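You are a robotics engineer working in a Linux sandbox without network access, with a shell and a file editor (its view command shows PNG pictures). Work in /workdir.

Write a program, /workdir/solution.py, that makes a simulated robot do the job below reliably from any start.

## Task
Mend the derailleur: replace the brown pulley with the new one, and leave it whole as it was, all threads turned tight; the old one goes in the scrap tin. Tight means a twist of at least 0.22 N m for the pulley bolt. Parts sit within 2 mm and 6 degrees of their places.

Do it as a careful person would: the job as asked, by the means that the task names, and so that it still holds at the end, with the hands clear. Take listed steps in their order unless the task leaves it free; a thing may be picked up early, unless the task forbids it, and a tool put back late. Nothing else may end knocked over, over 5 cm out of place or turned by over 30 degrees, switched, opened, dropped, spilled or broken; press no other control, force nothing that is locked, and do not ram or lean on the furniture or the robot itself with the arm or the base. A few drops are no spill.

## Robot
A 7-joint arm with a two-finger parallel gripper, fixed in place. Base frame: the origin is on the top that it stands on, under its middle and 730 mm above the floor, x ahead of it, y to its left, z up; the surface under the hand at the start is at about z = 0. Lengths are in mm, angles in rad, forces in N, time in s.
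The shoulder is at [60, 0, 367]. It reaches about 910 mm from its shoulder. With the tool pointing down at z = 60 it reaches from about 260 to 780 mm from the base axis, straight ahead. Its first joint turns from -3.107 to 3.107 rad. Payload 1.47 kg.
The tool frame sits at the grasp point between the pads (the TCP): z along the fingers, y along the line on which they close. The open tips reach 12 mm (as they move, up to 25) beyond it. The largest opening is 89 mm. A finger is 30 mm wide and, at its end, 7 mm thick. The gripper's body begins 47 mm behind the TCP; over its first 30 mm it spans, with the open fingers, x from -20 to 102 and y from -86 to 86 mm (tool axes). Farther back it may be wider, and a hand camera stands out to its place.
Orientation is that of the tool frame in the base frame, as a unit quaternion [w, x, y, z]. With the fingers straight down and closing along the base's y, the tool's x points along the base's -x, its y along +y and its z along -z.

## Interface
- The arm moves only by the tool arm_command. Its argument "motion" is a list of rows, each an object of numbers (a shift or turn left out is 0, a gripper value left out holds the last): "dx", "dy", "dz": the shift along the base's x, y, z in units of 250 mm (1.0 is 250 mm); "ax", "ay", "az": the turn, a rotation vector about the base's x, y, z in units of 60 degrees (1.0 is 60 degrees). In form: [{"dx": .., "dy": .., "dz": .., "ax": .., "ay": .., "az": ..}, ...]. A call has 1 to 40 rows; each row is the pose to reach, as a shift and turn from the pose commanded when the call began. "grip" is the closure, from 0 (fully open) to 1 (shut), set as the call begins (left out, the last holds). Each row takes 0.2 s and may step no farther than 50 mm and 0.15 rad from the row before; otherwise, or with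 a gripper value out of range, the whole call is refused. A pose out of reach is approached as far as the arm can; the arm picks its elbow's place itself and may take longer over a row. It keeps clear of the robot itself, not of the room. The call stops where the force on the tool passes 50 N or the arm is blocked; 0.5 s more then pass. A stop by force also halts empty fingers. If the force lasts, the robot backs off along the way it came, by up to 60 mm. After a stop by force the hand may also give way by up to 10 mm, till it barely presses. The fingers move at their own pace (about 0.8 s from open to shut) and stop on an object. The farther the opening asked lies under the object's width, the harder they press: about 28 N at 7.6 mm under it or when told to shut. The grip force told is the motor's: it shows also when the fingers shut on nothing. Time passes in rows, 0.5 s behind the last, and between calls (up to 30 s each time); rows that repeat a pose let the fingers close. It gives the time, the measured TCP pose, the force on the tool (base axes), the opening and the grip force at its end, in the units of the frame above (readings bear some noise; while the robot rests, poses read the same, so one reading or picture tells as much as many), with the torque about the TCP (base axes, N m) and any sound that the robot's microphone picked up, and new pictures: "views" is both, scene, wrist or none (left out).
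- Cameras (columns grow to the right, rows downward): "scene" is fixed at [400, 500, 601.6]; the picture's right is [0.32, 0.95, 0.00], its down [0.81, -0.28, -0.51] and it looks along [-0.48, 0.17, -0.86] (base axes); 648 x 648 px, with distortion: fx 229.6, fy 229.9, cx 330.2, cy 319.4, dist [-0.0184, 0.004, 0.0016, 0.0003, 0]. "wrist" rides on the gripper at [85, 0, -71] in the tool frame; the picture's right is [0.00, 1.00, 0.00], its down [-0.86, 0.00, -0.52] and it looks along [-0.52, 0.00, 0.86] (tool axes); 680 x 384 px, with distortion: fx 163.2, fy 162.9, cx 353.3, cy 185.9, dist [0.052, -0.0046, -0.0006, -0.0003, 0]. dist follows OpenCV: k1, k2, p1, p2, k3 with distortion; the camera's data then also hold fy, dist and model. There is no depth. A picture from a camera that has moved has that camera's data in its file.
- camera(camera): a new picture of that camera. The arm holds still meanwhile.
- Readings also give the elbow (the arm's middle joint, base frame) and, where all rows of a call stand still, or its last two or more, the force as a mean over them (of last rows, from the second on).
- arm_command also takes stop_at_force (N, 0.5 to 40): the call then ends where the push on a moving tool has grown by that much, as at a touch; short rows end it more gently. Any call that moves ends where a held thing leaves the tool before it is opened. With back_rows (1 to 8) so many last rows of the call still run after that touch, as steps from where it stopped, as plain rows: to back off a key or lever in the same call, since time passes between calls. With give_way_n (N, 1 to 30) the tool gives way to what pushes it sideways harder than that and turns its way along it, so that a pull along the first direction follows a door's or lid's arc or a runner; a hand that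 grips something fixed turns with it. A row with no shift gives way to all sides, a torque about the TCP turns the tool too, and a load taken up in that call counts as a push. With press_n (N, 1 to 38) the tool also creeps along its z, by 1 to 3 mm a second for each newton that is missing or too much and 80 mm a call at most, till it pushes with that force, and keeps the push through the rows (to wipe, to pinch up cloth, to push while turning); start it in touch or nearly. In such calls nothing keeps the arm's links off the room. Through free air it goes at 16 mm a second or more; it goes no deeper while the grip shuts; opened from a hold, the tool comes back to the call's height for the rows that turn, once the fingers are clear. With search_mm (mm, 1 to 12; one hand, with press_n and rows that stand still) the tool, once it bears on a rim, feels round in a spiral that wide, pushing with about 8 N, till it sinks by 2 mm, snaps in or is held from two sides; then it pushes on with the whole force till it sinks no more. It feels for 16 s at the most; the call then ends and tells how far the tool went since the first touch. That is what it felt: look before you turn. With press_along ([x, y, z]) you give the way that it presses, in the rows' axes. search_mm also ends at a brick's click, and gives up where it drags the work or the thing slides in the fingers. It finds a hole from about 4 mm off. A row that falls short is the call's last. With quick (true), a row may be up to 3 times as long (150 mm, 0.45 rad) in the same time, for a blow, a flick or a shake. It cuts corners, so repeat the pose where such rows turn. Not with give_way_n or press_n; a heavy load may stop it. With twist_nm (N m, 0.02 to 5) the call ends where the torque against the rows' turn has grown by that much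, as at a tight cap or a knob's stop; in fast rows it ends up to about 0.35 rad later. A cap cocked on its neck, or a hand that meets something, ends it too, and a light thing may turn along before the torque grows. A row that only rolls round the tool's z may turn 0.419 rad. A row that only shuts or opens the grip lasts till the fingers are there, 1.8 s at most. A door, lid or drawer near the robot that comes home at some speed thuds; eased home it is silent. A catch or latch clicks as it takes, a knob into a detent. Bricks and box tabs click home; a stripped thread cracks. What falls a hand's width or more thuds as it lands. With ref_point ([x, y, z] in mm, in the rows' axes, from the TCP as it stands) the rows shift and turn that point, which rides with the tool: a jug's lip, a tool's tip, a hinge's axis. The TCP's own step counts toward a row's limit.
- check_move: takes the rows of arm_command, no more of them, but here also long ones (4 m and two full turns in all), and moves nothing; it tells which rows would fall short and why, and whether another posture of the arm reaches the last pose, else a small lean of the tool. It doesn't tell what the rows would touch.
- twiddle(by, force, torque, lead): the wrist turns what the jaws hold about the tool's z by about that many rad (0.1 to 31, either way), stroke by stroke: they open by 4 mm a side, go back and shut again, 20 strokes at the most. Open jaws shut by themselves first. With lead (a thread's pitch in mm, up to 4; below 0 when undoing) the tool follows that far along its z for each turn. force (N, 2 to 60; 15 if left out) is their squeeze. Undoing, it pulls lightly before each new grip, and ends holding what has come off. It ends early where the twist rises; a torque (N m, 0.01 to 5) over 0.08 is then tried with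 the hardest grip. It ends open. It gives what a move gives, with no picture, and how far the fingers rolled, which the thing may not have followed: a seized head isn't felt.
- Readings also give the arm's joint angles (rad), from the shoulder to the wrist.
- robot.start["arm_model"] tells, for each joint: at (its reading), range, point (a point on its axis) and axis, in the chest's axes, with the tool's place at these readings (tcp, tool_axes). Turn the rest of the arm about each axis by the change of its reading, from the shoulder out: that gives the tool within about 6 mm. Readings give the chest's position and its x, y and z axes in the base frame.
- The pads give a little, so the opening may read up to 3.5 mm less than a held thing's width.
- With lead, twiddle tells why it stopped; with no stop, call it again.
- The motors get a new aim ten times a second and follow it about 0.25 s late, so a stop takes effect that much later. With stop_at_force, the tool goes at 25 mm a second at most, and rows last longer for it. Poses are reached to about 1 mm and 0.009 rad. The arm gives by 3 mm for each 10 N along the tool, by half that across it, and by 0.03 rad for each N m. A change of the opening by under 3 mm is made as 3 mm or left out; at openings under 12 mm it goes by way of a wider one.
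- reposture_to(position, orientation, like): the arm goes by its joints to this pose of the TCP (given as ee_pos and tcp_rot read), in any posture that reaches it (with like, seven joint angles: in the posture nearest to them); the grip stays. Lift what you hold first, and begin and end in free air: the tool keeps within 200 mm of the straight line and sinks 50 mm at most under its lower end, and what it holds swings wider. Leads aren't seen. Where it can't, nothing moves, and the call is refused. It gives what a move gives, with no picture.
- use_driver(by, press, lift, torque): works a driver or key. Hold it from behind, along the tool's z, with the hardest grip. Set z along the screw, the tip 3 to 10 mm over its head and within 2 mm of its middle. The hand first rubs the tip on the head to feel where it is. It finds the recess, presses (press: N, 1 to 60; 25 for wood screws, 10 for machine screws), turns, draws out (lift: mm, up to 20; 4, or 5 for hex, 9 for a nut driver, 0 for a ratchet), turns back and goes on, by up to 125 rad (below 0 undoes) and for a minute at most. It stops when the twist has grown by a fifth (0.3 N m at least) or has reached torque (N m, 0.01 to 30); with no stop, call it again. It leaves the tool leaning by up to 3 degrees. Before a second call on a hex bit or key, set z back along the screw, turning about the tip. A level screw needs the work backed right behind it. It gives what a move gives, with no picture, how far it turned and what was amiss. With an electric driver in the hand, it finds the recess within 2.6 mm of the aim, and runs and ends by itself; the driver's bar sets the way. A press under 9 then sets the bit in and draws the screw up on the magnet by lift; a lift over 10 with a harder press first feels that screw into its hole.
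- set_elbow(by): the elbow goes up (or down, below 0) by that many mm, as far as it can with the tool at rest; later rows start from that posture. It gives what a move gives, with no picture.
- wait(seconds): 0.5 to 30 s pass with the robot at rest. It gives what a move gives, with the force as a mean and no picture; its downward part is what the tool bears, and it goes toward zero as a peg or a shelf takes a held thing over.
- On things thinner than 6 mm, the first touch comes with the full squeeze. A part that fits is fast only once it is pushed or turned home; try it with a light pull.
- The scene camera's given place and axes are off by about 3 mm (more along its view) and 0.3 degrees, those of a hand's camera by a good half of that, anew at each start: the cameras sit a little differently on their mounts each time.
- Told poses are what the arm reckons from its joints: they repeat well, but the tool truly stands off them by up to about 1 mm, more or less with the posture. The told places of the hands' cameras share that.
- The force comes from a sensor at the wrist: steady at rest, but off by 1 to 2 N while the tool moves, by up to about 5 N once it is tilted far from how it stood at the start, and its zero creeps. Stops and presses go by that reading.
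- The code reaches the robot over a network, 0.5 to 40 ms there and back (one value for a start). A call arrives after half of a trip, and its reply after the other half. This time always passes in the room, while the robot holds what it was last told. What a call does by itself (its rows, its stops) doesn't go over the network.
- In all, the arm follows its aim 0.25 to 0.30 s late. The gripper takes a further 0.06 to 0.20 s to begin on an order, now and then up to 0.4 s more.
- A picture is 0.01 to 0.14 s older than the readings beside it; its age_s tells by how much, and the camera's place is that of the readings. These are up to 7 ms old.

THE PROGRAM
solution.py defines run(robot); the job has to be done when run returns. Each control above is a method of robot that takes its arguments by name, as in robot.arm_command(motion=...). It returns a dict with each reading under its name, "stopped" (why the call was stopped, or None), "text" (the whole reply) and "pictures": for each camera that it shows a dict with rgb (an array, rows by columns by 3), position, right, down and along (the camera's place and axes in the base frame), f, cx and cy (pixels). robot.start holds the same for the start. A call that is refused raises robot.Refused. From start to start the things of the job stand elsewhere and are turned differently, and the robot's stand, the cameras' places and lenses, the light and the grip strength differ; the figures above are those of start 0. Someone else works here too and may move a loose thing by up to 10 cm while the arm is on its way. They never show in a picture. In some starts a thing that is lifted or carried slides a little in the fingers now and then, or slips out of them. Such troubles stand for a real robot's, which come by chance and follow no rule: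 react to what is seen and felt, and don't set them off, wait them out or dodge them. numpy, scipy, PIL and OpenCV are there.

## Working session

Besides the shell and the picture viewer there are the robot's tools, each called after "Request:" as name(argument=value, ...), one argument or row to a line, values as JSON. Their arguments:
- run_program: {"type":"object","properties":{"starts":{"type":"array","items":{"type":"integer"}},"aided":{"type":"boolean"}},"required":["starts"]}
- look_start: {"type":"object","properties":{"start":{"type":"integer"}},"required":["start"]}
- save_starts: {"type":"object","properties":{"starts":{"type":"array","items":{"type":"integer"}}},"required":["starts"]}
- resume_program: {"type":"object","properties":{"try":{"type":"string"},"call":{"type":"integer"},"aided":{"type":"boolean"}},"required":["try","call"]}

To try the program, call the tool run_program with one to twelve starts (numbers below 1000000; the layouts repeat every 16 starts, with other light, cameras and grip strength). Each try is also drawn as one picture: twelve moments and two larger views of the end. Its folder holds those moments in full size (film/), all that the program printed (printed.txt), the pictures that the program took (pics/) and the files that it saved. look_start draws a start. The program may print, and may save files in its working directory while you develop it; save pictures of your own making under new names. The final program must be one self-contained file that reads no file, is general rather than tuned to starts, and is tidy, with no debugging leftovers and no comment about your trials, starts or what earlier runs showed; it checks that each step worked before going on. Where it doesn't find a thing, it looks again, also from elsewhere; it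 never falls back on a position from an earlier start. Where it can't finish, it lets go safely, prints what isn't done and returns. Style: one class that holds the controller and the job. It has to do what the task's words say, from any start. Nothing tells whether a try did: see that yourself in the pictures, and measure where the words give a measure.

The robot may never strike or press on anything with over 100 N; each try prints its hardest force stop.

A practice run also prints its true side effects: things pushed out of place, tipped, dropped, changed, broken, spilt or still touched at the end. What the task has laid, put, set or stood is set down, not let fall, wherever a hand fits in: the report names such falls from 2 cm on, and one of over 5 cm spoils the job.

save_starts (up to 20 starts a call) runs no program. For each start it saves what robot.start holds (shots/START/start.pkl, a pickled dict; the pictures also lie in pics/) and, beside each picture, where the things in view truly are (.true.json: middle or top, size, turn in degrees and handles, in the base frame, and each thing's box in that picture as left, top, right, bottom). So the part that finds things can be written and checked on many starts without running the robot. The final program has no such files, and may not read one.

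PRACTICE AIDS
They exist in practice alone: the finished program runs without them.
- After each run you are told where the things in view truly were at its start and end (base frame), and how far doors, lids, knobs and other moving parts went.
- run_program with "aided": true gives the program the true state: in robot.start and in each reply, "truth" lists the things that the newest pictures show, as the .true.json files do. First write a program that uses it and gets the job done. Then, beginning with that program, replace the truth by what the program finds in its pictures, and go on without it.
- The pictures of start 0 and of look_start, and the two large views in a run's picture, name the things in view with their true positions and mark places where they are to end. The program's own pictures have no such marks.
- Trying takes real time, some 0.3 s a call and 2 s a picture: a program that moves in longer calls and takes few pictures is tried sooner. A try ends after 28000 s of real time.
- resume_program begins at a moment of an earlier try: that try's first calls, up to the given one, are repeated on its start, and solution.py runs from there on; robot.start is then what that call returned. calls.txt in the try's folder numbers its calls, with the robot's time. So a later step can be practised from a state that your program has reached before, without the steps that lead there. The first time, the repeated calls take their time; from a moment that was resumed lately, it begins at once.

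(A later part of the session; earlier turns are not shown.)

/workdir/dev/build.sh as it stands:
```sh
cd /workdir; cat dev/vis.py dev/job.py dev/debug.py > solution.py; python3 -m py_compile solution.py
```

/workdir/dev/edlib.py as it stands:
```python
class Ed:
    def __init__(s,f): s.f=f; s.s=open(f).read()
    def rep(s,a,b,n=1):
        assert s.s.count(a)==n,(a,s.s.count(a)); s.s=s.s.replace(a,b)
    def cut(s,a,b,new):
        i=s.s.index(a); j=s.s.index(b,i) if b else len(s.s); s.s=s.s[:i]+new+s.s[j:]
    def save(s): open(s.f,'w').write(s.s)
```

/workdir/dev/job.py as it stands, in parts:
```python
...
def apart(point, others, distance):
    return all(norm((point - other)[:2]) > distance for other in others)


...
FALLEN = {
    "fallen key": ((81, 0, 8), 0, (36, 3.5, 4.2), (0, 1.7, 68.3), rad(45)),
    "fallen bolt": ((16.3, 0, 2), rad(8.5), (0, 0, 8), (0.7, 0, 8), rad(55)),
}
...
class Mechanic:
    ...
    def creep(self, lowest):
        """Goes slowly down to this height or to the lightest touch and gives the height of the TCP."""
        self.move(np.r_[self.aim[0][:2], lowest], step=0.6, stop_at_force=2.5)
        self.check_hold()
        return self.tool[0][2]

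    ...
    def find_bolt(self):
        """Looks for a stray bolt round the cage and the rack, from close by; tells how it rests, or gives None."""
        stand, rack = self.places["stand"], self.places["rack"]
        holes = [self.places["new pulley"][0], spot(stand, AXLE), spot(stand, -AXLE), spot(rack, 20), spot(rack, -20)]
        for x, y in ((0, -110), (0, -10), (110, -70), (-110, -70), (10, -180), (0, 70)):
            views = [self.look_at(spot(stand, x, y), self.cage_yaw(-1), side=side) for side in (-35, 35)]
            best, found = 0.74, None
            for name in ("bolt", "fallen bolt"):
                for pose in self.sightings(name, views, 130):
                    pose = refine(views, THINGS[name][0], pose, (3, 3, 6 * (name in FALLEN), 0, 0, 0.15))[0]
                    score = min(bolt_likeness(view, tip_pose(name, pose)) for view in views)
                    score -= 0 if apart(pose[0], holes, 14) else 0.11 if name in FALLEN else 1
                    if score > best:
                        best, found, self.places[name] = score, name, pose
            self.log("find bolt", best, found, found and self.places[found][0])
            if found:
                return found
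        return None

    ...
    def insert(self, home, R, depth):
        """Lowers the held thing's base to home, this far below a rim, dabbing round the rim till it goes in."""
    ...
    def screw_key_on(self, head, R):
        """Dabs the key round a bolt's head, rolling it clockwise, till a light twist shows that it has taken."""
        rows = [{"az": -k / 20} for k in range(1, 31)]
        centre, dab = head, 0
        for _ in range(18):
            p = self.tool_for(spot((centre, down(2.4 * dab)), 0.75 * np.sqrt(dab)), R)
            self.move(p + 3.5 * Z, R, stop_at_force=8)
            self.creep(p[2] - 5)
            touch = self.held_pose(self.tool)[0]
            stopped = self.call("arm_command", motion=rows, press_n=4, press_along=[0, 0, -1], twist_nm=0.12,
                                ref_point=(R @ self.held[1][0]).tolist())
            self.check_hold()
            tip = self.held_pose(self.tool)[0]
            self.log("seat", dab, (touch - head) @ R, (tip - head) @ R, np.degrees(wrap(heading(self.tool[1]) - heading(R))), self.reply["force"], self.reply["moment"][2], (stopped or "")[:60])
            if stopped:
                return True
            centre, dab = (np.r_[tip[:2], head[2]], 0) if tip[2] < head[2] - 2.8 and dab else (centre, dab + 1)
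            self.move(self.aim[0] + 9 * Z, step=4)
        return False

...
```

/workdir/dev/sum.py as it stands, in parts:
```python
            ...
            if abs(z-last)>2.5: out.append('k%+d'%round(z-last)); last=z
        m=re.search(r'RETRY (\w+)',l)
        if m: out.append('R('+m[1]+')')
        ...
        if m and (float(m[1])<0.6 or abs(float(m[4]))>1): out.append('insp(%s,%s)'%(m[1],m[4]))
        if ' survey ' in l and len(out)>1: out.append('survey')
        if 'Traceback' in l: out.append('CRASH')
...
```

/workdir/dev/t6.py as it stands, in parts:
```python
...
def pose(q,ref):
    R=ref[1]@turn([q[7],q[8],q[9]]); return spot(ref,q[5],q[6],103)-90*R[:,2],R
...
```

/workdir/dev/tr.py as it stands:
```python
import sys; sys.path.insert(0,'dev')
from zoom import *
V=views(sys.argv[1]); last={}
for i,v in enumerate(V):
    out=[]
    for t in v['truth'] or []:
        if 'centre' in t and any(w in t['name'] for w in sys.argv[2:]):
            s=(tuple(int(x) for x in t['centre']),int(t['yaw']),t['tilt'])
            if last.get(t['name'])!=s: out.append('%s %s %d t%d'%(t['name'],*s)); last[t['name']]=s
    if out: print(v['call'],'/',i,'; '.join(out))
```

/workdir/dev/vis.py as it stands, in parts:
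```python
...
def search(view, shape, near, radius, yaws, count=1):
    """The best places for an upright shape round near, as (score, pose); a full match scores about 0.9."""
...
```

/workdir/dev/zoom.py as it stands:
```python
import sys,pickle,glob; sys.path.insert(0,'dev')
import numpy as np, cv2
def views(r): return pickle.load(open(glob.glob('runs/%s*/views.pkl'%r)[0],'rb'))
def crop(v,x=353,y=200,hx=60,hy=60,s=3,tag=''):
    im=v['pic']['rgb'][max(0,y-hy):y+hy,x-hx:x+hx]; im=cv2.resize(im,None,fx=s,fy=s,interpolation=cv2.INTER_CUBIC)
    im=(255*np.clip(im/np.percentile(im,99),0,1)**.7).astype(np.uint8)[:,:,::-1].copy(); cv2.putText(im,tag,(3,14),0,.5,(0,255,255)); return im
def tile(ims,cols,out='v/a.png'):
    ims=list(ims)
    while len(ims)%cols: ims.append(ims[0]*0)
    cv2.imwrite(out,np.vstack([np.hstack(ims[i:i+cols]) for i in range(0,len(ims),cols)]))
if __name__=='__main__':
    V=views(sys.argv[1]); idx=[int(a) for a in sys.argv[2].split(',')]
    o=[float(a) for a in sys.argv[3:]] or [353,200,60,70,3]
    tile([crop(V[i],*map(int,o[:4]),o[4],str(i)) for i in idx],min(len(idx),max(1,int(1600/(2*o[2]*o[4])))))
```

Request:
run_program(
  starts=[64,62],
  aided=true,
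)

```text
start 64: the program ran to its end; ended at 776 s after 392 calls; force stops 0; side effects: none; picture: runs/036_start64/film.png
truly, at the start (base frame, mm): black pulley middle [232.0, 489.0, 68.0], turned 135.0 degrees; new pulley middle [159.0, 704.0, 23.0], turned 135.0 degrees; cage plate middle [208.0, 513.0, 77.0], turned 135.0 degrees; pulley bolt middle [232.0, 489.0, 70.0], turned 135.0 degrees; pulley bolt middle [184.0, 537.0, 70.0], turned 135.0 degrees; brown pulley middle [184.0, 537.0, 68.0], turned 135.0 degrees; scrap tin top [421.0, 414.0, 13.0], turned 135.0 degrees; clamped derailleur middle [214.0, 483.0, 38.0], turned 135.0 degrees; derailleur leaflet middle [153.0, 257.0, 133.0], turned 133.0 degrees; scrap tin middle [421.0, 414.0, 21.0], turned 135.0 degrees; repair board middle [237.0, 541.0, 22.0], turned 135.0 degrees; tee handle hex key middle [47.0, 634.0, 58.0], turned 135.0 degrees
truly, at the end (base frame, mm): black pulley middle [233.0, 489.0, 68.0], turned 135.0 degrees; new pulley middle [159.0, 704.0, 23.0], turned 135.0 degrees; cage plate middle [209.0, 512.0, 77.0], turned 135.0 degrees; pulley bolt middle [339.0, 517.0, 19.0], turned 60.0 degrees; brown pulley middle [185.0, 537.0, 68.0], turned 134.0 degrees; scrap tin top [421.0, 414.0, 13.0], turned 135.0 degrees; repair board middle [237.0, 541.0, 22.0], turned 135.0 degrees; clamped derailleur middle [214.0, 483.0, 38.0], turned 135.0 degrees; tee handle hex key middle [45.0, 633.0, 58.0], turned 135.0 degrees; scrap tin middle [421.0, 414.0, 21.0], turned 135.0 degrees; derailleur leaflet middle [153.0, 257.0, 133.0], turned 133.0 degrees
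~~~~~~~~~~~~~~~~~^^
  File "solution.py", line 1340, in _exp
    self.insist(self.bolt_to_cage, end)
    ~~~~~~~~~~~^^^^^^^^^^^^^^^^^^^^^^^^
  File "solution.py", line 1166, in insist
    raise RuntimeError(step.__name__.replace("_", " ") + " does not work")
RuntimeError: bolt to cage does not work

start 62: the program ran to its end; ended at 904 s after 388 calls; force stops 0; side effects: wmend board is still touched; picture: runs/036_start62/film.png
truly, at the start (base frame, mm): black pulley middle [268.0, 524.0, 68.0], turned 135.0 degrees; new pulley middle [194.0, 739.0, 23.0], turned 135.0 degrees; cage plate middle [244.0, 548.0, 77.0], turned 135.0 degrees; pulley bolt middle [268.0, 524.0, 70.0], turned 135.0 degrees; pulley bolt middle [220.0, 572.0, 70.0], turned 135.0 degrees; brown pulley middle [220.0, 572.0, 68.0], turned 135.0 degrees; scrap tin top [456.0, 449.0, 13.0], turned 135.0 degrees; derailleur leaflet middle [155.0, 269.0, 133.0], turned 145.0 degrees; scrap tin middle [456.0, 449.0, 21.0], turned 135.0 degrees
truly, at the end (base frame, mm): black pulley middle [268.0, 525.0, 68.0], turned 134.0 degrees; new pulley middle [195.0, 739.0, 23.0], turned 135.0 degrees; cage plate middle [244.0, 549.0, 77.0], turned 135.0 degrees; pulley bolt middle [318.0, 643.0, 12.0], turned 50.0 degrees; brown pulley middle [220.0, 573.0, 68.0], turned 136.0 degrees; scrap tin top [456.0, 449.0, 13.0], turned 135.0 degrees; repair board middle [272.0, 576.0, 22.0], turned 135.0 degrees; clamped derailleur middle [249.0, 518.0, 38.0], turned 135.0 degrees; scrap tin middle [456.0, 449.0, 21.0], turned 135.0 degrees; tee handle hex key middle [81.0, 668.0, 58.0], turned 135.0 degrees; derailleur leaflet middle [155.0, 269.0, 133.0], turned 145.0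 degrees
~~~~~~~~~~~~~~~~~^^
  File "solution.py", line 1340, in _exp
    self.insist(self.bolt_to_cage, end)
    ~~~~~~~~~~~^^^^^^^^^^^^^^^^^^^^^^^^
  File "solution.py", line 1166, in insist
    raise RuntimeError(step.__name__.replace("_", " ") + " does not work")
RuntimeError: bolt to cage does not work
```

```bash
cd /workdir; for r in 036_start64 036_start62; do echo == $r; sed -n '/dropped/,$p' runs/$r/log.txt | grep "dropped\|find bolt\|crept\|grasp\|RETRY\|SLIP\|dab\|fallen \[" | sed 's/\] \[[^]]*\]$/]/' | cut -c1-100 | awk '/dab/{n++; l=$0; next} n{print n" dabs: "l; n=0} {print}' | awk '/dropped/{k++} k>=2' | head -34; python3 dev/tr.py $r "pulley bolt" | grep "t[1-9][0-9]\|, 19)" | awk '{k=$0; sub(/^[0-9]+ \/ [0-9]+/,"",k); if(k!=l) print; l=k}' | head -8| cut -c1-120; done
```

```text
== 036_start64
120 / 15 pulley bolt (233, 489, 70) 171 t0; pulley bolt (240, 579, 19) 75 t180
148 / 29 pulley bolt (240, 579, 19) 75 t180
157 / 30 pulley bolt (233, 489, 70) 171 t0; pulley bolt (240, 579, 19) 75 t180
253 / 66 pulley bolt (233, 489, 70) 171 t0; pulley bolt (240, 579, 19) 76 t180
310 / 84 pulley bolt (233, 489, 70) 171 t0; pulley bolt (240, 577, 19) 70 t180
348 / 96 pulley bolt (233, 489, 70) 171 t0; pulley bolt (339, 517, 19) 60 t180
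386 / 111 pulley bolt (339, 517, 19) 60 t180
== 036_start62
162/25 === dropped
168/28 find bolt 0.74 None None
172/30 find bolt 0.74 None None
176/32 find bolt 0.74 None None
180/34 find bolt 0.74 None None
184/36 find bolt 0.85 fallen bolt [313.4 648.2 9.40]
190/39 fallen [312.2 652.6 16.8] -37.44 [0.77 8.95 -0.06]
194/39 crept 0 [0.39 0.13 1.84]
196/39 grasp fallen bolt [0.00 -0.10 -0.30] [-0.10 -0.10 -0.40] 0.00 [0.00 0.20 0.10] 16.50
197/39 RETRY bolt_to_cage
204/42 find bolt 0.78 fallen bolt [362.2 634.3 14.7]
210/45 fallen [366.0 637.2 15.2] -145.04 [0.35 -6.13 0.02]
214/45 crept -11 [-0.52 0.13 3.51]
218/45 crept 0 [0.59 0.93 3.80]
222/45 crept 11 [0.20 -0.07 4.28]
222/45 RETRY bolt_to_cage
229/48 find bolt 0.77 fallen bolt [313.9 648.1 10.3]
235/51 fallen [313.1 648.1 8.43] -50.76 [-0.66 -1.55 -0.01]
239/51 crept 0 [0.59 -0.02 10.1]
243/51 crept 11 [-0.67 0.60 10.0]
247/51 crept -11 [0.15 0.56 10.1]
247/51 RETRY bolt_to_cage
254/54 find bolt 0.74 None None
258/56 find bolt 0.74 None None
262/58 find bolt 0.74 None None
266/60 find bolt 0.74 None None
270/62 find bolt 0.79 fallen bolt [313.9 649.0 10.8]
276/65 fallen [313.6 651.4 14.6] -34.02 [0.33 -2.17 0.01]
280/65 crept 0 [-0.34 0.18 3.97]
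284/65 crept 11 [-0.46 0.13 3.87]
288/65 crept -11 [-0.32 0.12 3.97]
288/65 RETRY bolt_to_cage
295/68 find bolt 0.78 fallen bolt [354.4 626.4 15.6]
301/71 fallen [357.3 628.8 14.2] 52.17 [-0.61 -10.5 -0.06]
100 / 15 pulley bolt (268, 524, 70) 169 t0; pulley bolt (280, 594, 12) -38 t82
128 / 22 pulley bolt (268, 524, 70) 169 t0; pulley bolt (377, 549, 12) -132 t82
162 / 25 pulley bolt (318, 643, 12) 50 t82; pulley bolt (220, 572, 74) -122 t0
168 / 28 pulley bolt (318, 643, 12) 50 t82
174 / 31 pulley bolt (318, 643, 12) 50 t82; pulley bolt (220, 572, 74) -122 t0
184 / 36 pulley bolt (318, 643, 12) 50 t82
188 / 38 pulley bolt (318, 643, 12) 50 t82; pulley bolt (220, 572, 74) -122 t0
270 / 62 pulley bolt (318, 643, 12) 50 t82
```

```bash
cd /workdir; cat > /tmp/ed.py <<'E'
import sys; sys.path.insert(0,'dev')
from edlib import Ed
j=Ed('dev/job.py')
j.rep('''                    score -= 0 if apart(pose[0], holes, 14) else 0.11 if name in FALLEN else 1
                    if score > best:
''','''                    if score > best and apart(pose[0], holes, 12):
''')
j.rep('centre, dab = head, 0\n','centre, dab, top = head, 0, head[2] - 1.3\n')
j.rep('''            self.creep(p[2] - 5)
''','''            top = max(top, head[2] + self.creep(p[2] - 5) - p[2])
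''')
j.rep('if tip[2] < head[2] - 2.8 and dab else','if tip[2] < top - 1.7 else')
j.save()
E
python3 /tmp/ed.py; sh dev/build.sh; python3 - <<'E'
s=open('/workdir/dev/sum.py').read()
s=s.replace("        m=re.search(r'RETRY","        m=re.search(r' seat (\\d+) .*stopped',l)\n        if m: out.append('s'+m[1])\n        m=re.search(r'RETRY")
s=s.replace("if ' survey ' in l and len(out)>1: out.append('survey')","if ' survey ' in l and len(out)>1: out.append('survey:'+l.split()[2])")
open('/workdir/dev/sum.py','w').write(s)
E
```

```text
(no output)
```

Request:
run_program(
  starts=[72,73,74,75,76,77,78,79,80,81,82,84],
)

```text
start 72: the program ran to its end; ended at 951 s after 394 calls; force stops 0; side effects: none; picture: runs/037_start72/film.png
truly, at the start (base frame, mm): black pulley middle [339.0, 453.0, 68.0], turned 135.0 degrees; new pulley middle [265.0, 668.0, 23.0], turned 135.0 degrees; cage plate middle [314.0, 477.0, 77.0], turned 135.0 degrees; brown pulley middle [290.0, 501.0, 68.0], turned 135.0 degrees; scrap tin top [527.0, 379.0, 13.0], turned 135.0 degrees; tee handle hex key middle [153.0, 599.0, 58.0], turned 135.0 degrees; derailleur leaflet middle [235.0, 214.0, 133.0], turned 136.0 degrees
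truly, at the end (base frame, mm): black pulley middle [338.0, 454.0, 68.0], turned 136.0 degrees; new pulley middle [290.0, 502.0, 68.0], turned 136.0 degrees; cage plate middle [314.0, 478.0, 77.0], turned 135.0 degrees; brown pulley middle [526.0, 379.0, 17.0], turned 33.0 degrees; scrap tin top [527.0, 379.0, 13.0], turned 135.0 degrees; tee handle hex key middle [153.0, 599.0, 58.0], turned 135.0 degrees; repair board middle [343.0, 506.0, 22.0], turned 135.0 degrees; clamped derailleur middle [320.0, 448.0, 38.0], turned 135.0 degrees; derailleur leaflet middle [235.0, 214.0, 133.0], turned 136.0 degrees
The pulley is replaced and both bolts are tight.

start 73: the program ran to its end; ended at 950 s after 389 calls; force stops 0; side effects: none; picture: runs/037_start73/film.png
truly, at the start (base frame, mm): black pulley middle [339.0, 453.0, 68.0], turned 135.0 degrees; new pulley middle [265.0, 668.0, 23.0], turned 135.0 degrees; cage plate middle [315.0, 477.0, 77.0], turned 135.0 degrees; pulley bolt middle [339.0, 453.0, 70.0], turned 135.0 degrees; pulley bolt middle [291.0, 501.0, 70.0], turned 135.0 degrees; brown pulley middle [291.0, 501.0, 68.0], turned 135.0 degrees; scrap tin top [527.0, 378.0, 13.0], turned 135.0 degrees; derailleur leaflet middle [230.0, 222.0, 133.0], turned 137.0 degrees; clamped derailleur middle [320.0, 447.0, 38.0], turned 135.0 degrees; repair board middle [343.0, 506.0, 22.0], turned 135.0 degrees; tee handle hex key middle [153.0, 599.0, 58.0], turned 135.0 degrees; scrap tin middle [527.0, 378.0, 21.0], turned 135.0 degrees
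truly, at the end (base frame, mm): black pulley middle [339.0, 455.0, 68.0], turned 134.0 degrees; new pulley middle [291.0, 503.0, 68.0], turned 139.0 degrees; cage plate middle [314.0, 479.0, 77.0], turned 135.0 degrees; brown pulley middle [525.0, 379.0, 17.0], turned 35.0 degrees; scrap tin top [527.0, 379.0, 13.0], turned 135.0 degrees; tee handle hex key middle [152.0, 599.0, 58.0], turned 135.0 degrees; repair board middle [343.0, 506.0, 22.0], turned 135.0 degrees; clamped derailleur middle [320.0, 448.0, 38.0], turned 135.0 degrees; derailleur leaflet middle [230.0, 222.0, 133.0], turned 137.0 degrees
The pulley is replaced and both bolts are tight.

start 74: the program ran to its end; ended at 986 s after 410 calls; force stops 0; side effects: none; picture: runs/037_start74/film.png
truly, at the start (base frame, mm): black pulley middle [339.0, 383.0, 68.0], turned 135.0 degrees; new pulley middle [265.0, 598.0, 23.0], turned 135.0 degrees; cage plate middle [315.0, 407.0, 77.0], turned 135.0 degrees; pulley bolt middle [339.0, 383.0, 70.0], turned 135.0 degrees; pulley bolt middle [290.0, 431.0, 70.0], turned 135.0 degrees; brown pulley middle [290.0, 431.0, 68.0], turned 135.0 degrees; scrap tin top [527.0, 308.0, 13.0], turned 135.0 degrees; scrap tin middle [527.0, 308.0, 21.0], turned 135.0 degrees; derailleur leaflet middle [271.0, 66.0, 133.0], turned 120.0 degrees; clamped derailleur middle [320.0, 377.0, 38.0], turned 135.0 degrees; repair board middle [343.0, 435.0, 22.0], turned 135.0 degrees
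truly, at the end (base frame, mm): black pulley middle [339.0, 383.0, 68.0], turned 140.0 degrees; new pulley middle [291.0, 432.0, 68.0], turned 137.0 degrees; cage plate middle [314.0, 408.0, 77.0], turned 135.0 degrees; pulley bolt middle [291.0, 431.0, 70.0], turned 75.0 degrees; brown pulley middle [527.0, 309.0, 17.0], turned 36.0 degrees; scrap tin top [527.0, 308.0, 13.0], turned 135.0 degrees; tee handle hex key middle [152.0, 528.0, 58.0], turned 136.0 degrees; repair board middle [343.0, 435.0, 22.0], turned 135.0 degrees; clamped derailleur middle [320.0, 377.0, 38.0], turned 135.0 degrees
the plate slipped out of the fingers
The pulley is replaced and both bolts are tight.

start 75: the simulator could not run this start; take another

start 76: the program ran to its end; ended at 963 s after 395 calls; force stops 0; side effects: none; picture: runs/037_start76/film.png
truly, at the start (base frame, mm): black pulley middle [268.0, 524.0, 68.0], turned 135.0 degrees; new pulley middle [194.0, 739.0, 23.0], turned 135.0 degrees; cage plate middle [244.0, 548.0, 77.0], turned 135.0 degrees; brown pulley middle [220.0, 572.0, 68.0], turned 135.0 degrees; scrap tin top [456.0, 449.0, 13.0], turned 135.0 degrees; derailleur leaflet middle [132.0, 258.0, 133.0], turned 141.0 degrees; tee handle hex key middle [82.0, 669.0, 58.0], turned 135.0 degrees; clamped derailleur middle [249.0, 518.0, 38.0], turned 135.0 degrees; repair board middle [272.0, 576.0, 22.0], turned 135.0 degrees
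truly, at the end (base frame, mm): black pulley middle [269.0, 525.0, 68.0], turned 136.0 degrees; new pulley middle [221.0, 573.0, 68.0], turned 138.0 degrees; cage plate middle [245.0, 549.0, 77.0], turned 134.0 degrees; pulley bolt middle [221.0, 573.0, 70.0], turned 64.0 degrees; brown pulley middle [457.0, 451.0, 17.0], turned 35.0 degrees; scrap tin top [456.0, 449.0, 13.0], turned 135.0 degrees; tee handle hex key middle [80.0, 669.0, 58.0], turned 134.0 degrees; repair board middle [272.0, 577.0, 22.0], turned 135.0 degrees; clamped derailleur middle [250.0, 519.0, 38.0], turned 135.0 degrees; derailleur leaflet middle [132.0, 258.0, 133.0], turned 141.0 degrees
The pulley is replaced and both bolts are tight.

start 77: the program ran to its end; ended at 1154 s after 463 calls; force stops 0; side effects: none; picture: runs/037_start77/film.png
truly, at the start (base frame, mm): black pulley middle [304.0, 418.0, 68.0], turned 135.0 degrees; new pulley middle [230.0, 633.0, 23.0], turned 135.0 degrees; cage plate middle [279.0, 442.0, 77.0], turned 135.0 degrees; pulley bolt middle [303.0, 418.0, 70.0], turned 135.0 degrees; pulley bolt middle [255.0, 466.0, 70.0], turned 135.0 degrees; brown pulley middle [255.0, 466.0, 68.0], turned 135.0 degrees; scrap tin top [491.0, 343.0, 13.0], turned 135.0 degrees; derailleur leaflet middle [233.0, 177.0, 144.0], turned 110.0 degrees; scrap tin middle [491.0, 343.0, 21.0], turned 135.0 degrees; clamped derailleur middle [285.0, 412.0, 38.0], turned 135.0 degrees; repair board middle [308.0, 470.0, 22.0], turned 135.0 degrees
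truly, at the end (base frame, mm): black pulley middle [304.0, 419.0, 68.0], turned 136.0 degrees; new pulley middle [256.0, 467.0, 68.0], turned 136.0 degrees; cage plate middle [280.0, 443.0, 77.0], turned 135.0 degrees; pulley bolt middle [257.0, 467.0, 70.0], turned 80.0 degrees; brown pulley middle [493.0, 344.0, 17.0], turned 35.0 degrees; scrap tin top [492.0, 343.0, 13.0], turned 135.0 degrees; tee handle hex key middle [117.0, 562.0, 58.0], turned 135.0 degrees; repair board middle [308.0, 470.0, 22.0], turned 135.0 degrees; clamped derailleur middle [286.0, 412.0, 38.0], turned 135.0 degrees; derailleur leaflet middle [232.0, 176.0, 144.0], turned 110.0 degrees
The pulley is replaced and both bolts are tight.

start 78: the program ran to its end; ended at 1008 s after 399 calls; force stops 0; side effects: none; picture: runs/037_start78/film.png
truly, at the start (base frame, mm): black pulley middle [268.0, 524.0, 68.0], turned 135.0 degrees; new pulley middle [194.0, 739.0, 23.0], turned 135.0 degrees; cage plate middle [244.0, 548.0, 77.0], turned 135.0 degrees; pulley bolt middle [220.0, 572.0, 70.0], turned 135.0 degrees; brown pulley middle [220.0, 572.0, 68.0], turned 135.0 degrees; scrap tin top [456.0, 449.0, 13.0], turned 135.0 degrees; derailleur leaflet middle [155.0, 269.0, 133.0], turned 145.0 degrees; clamped derailleur middle [249.0, 518.0, 38.0], turned 135.0 degrees; repair board middle [272.0, 576.0, 22.0], turned 135.0 degrees; tee handle hex key middle [82.0, 669.0, 58.0], turned 135.0 degrees; scrap tin middle [456.0, 449.0, 21.0], turned 135.0 degrees
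truly, at the end (base frame, mm): black pulley middle [267.0, 525.0, 68.0], turned 135.0 degrees; new pulley middle [219.0, 573.0, 68.0], turned 137.0 degrees; cage plate middle [243.0, 549.0, 77.0], turned 135.0 degrees; pulley bolt middle [220.0, 573.0, 70.0], turned 79.0 degrees; brown pulley middle [454.0, 450.0, 17.0], turned 53.0 degrees; scrap tin top [456.0, 449.0, 13.0], turned 135.0 degrees; tee handle hex key middle [81.0, 668.0, 58.0], turned 135.0 degrees; repair board middle [272.0, 577.0, 22.0], turned 135.0 degrees; clamped derailleur middle [249.0, 519.0, 38.0], turned 135.0 degrees; derailleur leaflet middle [155.0, 269.0, 133.0], turned 145.0 degrees
The pulley is replaced and both bolts are tight.

start 79: the program ran to its end; ended at 1109 s after 463 calls; force stops 0; side effects: none; picture: runs/037_start79/film.png
truly, at the start (base frame, mm): black pulley middle [268.0, 524.0, 68.0], turned 135.0 degrees; new pulley middle [194.0, 739.0, 23.0], turned 135.0 degrees; cage plate middle [244.0, 548.0, 77.0], turned 135.0 degrees; pulley bolt middle [268.0, 524.0, 70.0], turned 135.0 degrees; pulley bolt middle [220.0, 572.0, 70.0], turned 135.0 degrees; brown pulley middle [220.0, 572.0, 68.0], turned 135.0 degrees; scrap tin top [456.0, 449.0, 13.0], turned 135.0 degrees; derailleur leaflet middle [164.0, 283.0, 133.0], turned 136.0 degrees; clamped derailleur middle [249.0, 518.0, 38.0], turned 135.0 degrees; scrap tin middle [456.0, 449.0, 21.0], turned 135.0 degrees; repair board middle [272.0, 576.0, 22.0], turned 135.0 degrees
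truly, at the end (base frame, mm): black pulley middle [268.0, 525.0, 68.0], turned 137.0 degrees; new pulley middle [220.0, 573.0, 68.0], turned 137.0 degrees; cage plate middle [244.0, 549.0, 77.0], turned 135.0 degrees; brown pulley middle [456.0, 450.0, 17.0], turned 54.0 degrees; scrap tin top [456.0, 449.0, 13.0], turned 135.0 degrees; tee handle hex key middle [81.0, 668.0, 58.0], turned 135.0 degrees; repair board middle [272.0, 577.0, 22.0], turned 135.0 degrees; clamped derailleur middle [250.0, 519.0, 38.0], turned 135.0 degrees; derailleur leaflet middle [164.0, 283.0, 133.0], turned 136.0 degrees
the plate slipped out of the fingers
the bolt slipped out of the fingers
The pulley is replaced and both bolts are tight.

start 80: the program ran to its end; ended at 995 s after 407 calls; force stops 0; side effects: none; picture: runs/037_start80/film.png
truly, at the start (base frame, mm): black pulley middle [232.0, 489.0, 68.0], turned 135.0 degrees; new pulley middle [159.0, 704.0, 23.0], turned 135.0 degrees; cage plate middle [208.0, 513.0, 77.0], turned 135.0 degrees; pulley bolt middle [232.0, 489.0, 70.0], turned 135.0 degrees; pulley bolt middle [184.0, 537.0, 70.0], turned 135.0 degrees; brown pulley middle [184.0, 537.0, 68.0], turned 135.0 degrees; scrap tin top [421.0, 414.0, 13.0], turned 135.0 degrees; derailleur leaflet middle [153.0, 257.0, 133.0], turned 133.0 degrees; clamped derailleur middle [214.0, 483.0, 38.0], turned 135.0 degrees; repair board middle [237.0, 541.0, 22.0], turned 135.0 degrees; scrap tin middle [421.0, 414.0, 21.0], turned 135.0 degrees; tee handle hex key middle [47.0, 634.0, 58.0], turned 135.0 degrees
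truly, at the end (base frame, mm): black pulley middle [232.0, 490.0, 68.0], turned 134.0 degrees; new pulley middle [184.0, 538.0, 68.0], turned 134.0 degrees; cage plate middle [208.0, 514.0, 77.0], turned 135.0 degrees; pulley bolt middle [185.0, 538.0, 70.0], turned 89.0 degrees; brown pulley middle [420.0, 415.0, 17.0], turned 35.0 degrees; scrap tin top [421.0, 414.0, 13.0], turned 135.0 degrees; tee handle hex key middle [46.0, 635.0, 58.0], turned 135.0 degrees; repair board middle [237.0, 541.0, 22.0], turned 135.0 degrees; clamped derailleur middle [214.0, 484.0, 38.0], turned 135.0 degrees; derailleur leaflet middle [153.0, 257.0, 133.0], turned 133.0 degrees
The pulley is replaced and both bolts are tight.

start 81: the program ran to its end; ended at 977 s after 387 calls; force stops 0; side effects: none; picture: runs/037_start81/film.png
truly, at the start (base frame, mm): black pulley middle [339.0, 453.0, 68.0], turned 135.0 degrees; new pulley middle [265.0, 668.0, 23.0], turned 135.0 degrees; cage plate middle [314.0, 477.0, 77.0], turned 135.0 degrees; pulley bolt middle [339.0, 453.0, 70.0], turned 135.0 degrees; pulley bolt middle [290.0, 501.0, 70.0], turned 135.0 degrees; brown pulley middle [290.0, 501.0, 68.0], turned 135.0 degrees; scrap tin top [527.0, 379.0, 13.0], turned 135.0 degrees; derailleur leaflet middle [217.0, 242.0, 133.0], turned 135.0 degrees; scrap tin middle [527.0, 379.0, 21.0], turned 135.0 degrees; clamped derailleur middle [320.0, 447.0, 38.0], turned 135.0 degrees
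truly, at the end (base frame, mm): black pulley middle [339.0, 454.0, 68.0], turned 136.0 degrees; new pulley middle [290.0, 502.0, 68.0], turned 137.0 degrees; cage plate middle [314.0, 478.0, 77.0], turned 135.0 degrees; brown pulley middle [525.0, 378.0, 17.0], turned 35.0 degrees; scrap tin top [527.0, 378.0, 13.0], turned 135.0 degrees; tee handle hex key middle [151.0, 596.0, 58.0], turned 135.0 degrees; repair board middle [343.0, 505.0, 22.0], turned 135.0 degrees; clamped derailleur middle [320.0, 447.0, 38.0], turned 135.0 degrees; derailleur leaflet middle [217.0, 242.0, 133.0], turned 135.0 degrees
The pulley is replaced and both bolts are tight.

start 82: the program ran to its end; ended at 998 s after 402 calls; force stops 0; side effects: none; picture: runs/037_start82/film.png
truly, at the start (base frame, mm): black pulley middle [268.0, 524.0, 68.0], turned 135.0 degrees; new pulley middle [194.0, 739.0, 23.0], turned 135.0 degrees; cage plate middle [244.0, 548.0, 77.0], turned 135.0 degrees; brown pulley middle [220.0, 572.0, 68.0], turned 135.0 degrees; scrap tin top [456.0, 449.0, 13.0], turned 135.0 degrees; derailleur leaflet middle [179.0, 256.0, 133.0], turned 135.0 degrees; tee handle hex key middle [82.0, 669.0, 58.0], turned 135.0 degrees; clamped derailleur middle [249.0, 518.0, 38.0], turned 135.0 degrees; repair board middle [272.0, 576.0, 22.0], turned 135.0 degrees
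truly, at the end (base frame, mm): black pulley middle [268.0, 525.0, 68.0], turned 134.0 degrees; new pulley middle [220.0, 573.0, 68.0], turned 139.0 degrees; cage plate middle [243.0, 549.0, 77.0], turned 135.0 degrees; pulley bolt middle [220.0, 573.0, 70.0], turned 83.0 degrees; brown pulley middle [455.0, 450.0, 17.0], turned 35.0 degrees; scrap tin top [456.0, 450.0, 13.0], turned 135.0 degrees; tee handle hex key middle [81.0, 669.0, 58.0], turned 135.0 degrees; repair board middle [272.0, 577.0, 22.0], turned 135.0 degrees; clamped derailleur middle [249.0, 519.0, 38.0], turned 135.0 degrees; derailleur leaflet middle [179.0, 256.0, 133.0], turned 135.0 degrees
The pulley is replaced and both bolts are tight.

start 84: the program ran to its end; ended at 1122 s after 459 calls; force stops 0; side effects: none; picture: runs/037_start84/film.png
truly, at the start (base frame, mm): black pulley middle [303.0, 489.0, 68.0], turned 135.0 degrees; new pulley middle [230.0, 704.0, 23.0], turned 135.0 degrees; cage plate middle [279.0, 513.0, 77.0], turned 135.0 degrees; pulley bolt middle [303.0, 489.0, 70.0], turned 135.0 degrees; pulley bolt middle [255.0, 537.0, 70.0], turned 135.0 degrees; brown pulley middle [255.0, 537.0, 68.0], turned 135.0 degrees; scrap tin top [491.0, 414.0, 13.0], turned 135.0 degrees; scrap tin middle [491.0, 414.0, 21.0], turned 135.0 degrees; derailleur leaflet middle [172.0, 238.0, 133.0], turned 144.0 degrees; clamped derailleur middle [284.0, 483.0, 38.0], turned 135.0 degrees
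truly, at the end (base frame, mm): black pulley middle [303.0, 489.0, 68.0], turned 131.0 degrees; new pulley middle [255.0, 538.0, 68.0], turned 133.0 degrees; cage plate middle [279.0, 514.0, 77.0], turned 135.0 degrees; brown pulley middle [492.0, 414.0, 17.0], turned 34.0 degrees; scrap tin top [491.0, 414.0, 13.0], turned 135.0 degrees; tee handle hex key middle [115.0, 632.0, 58.0], turned 135.0 degrees; repair board middle [307.0, 541.0, 22.0], turned 135.0 degrees; clamped derailleur middle [285.0, 483.0, 38.0], turned 135.0 degrees; derailleur leaflet middle [172.0, 238.0, 133.0], turned 144.0 degrees
the bolt slipped out of the fingers
The pulley is replaced and both bolts are tight.
```

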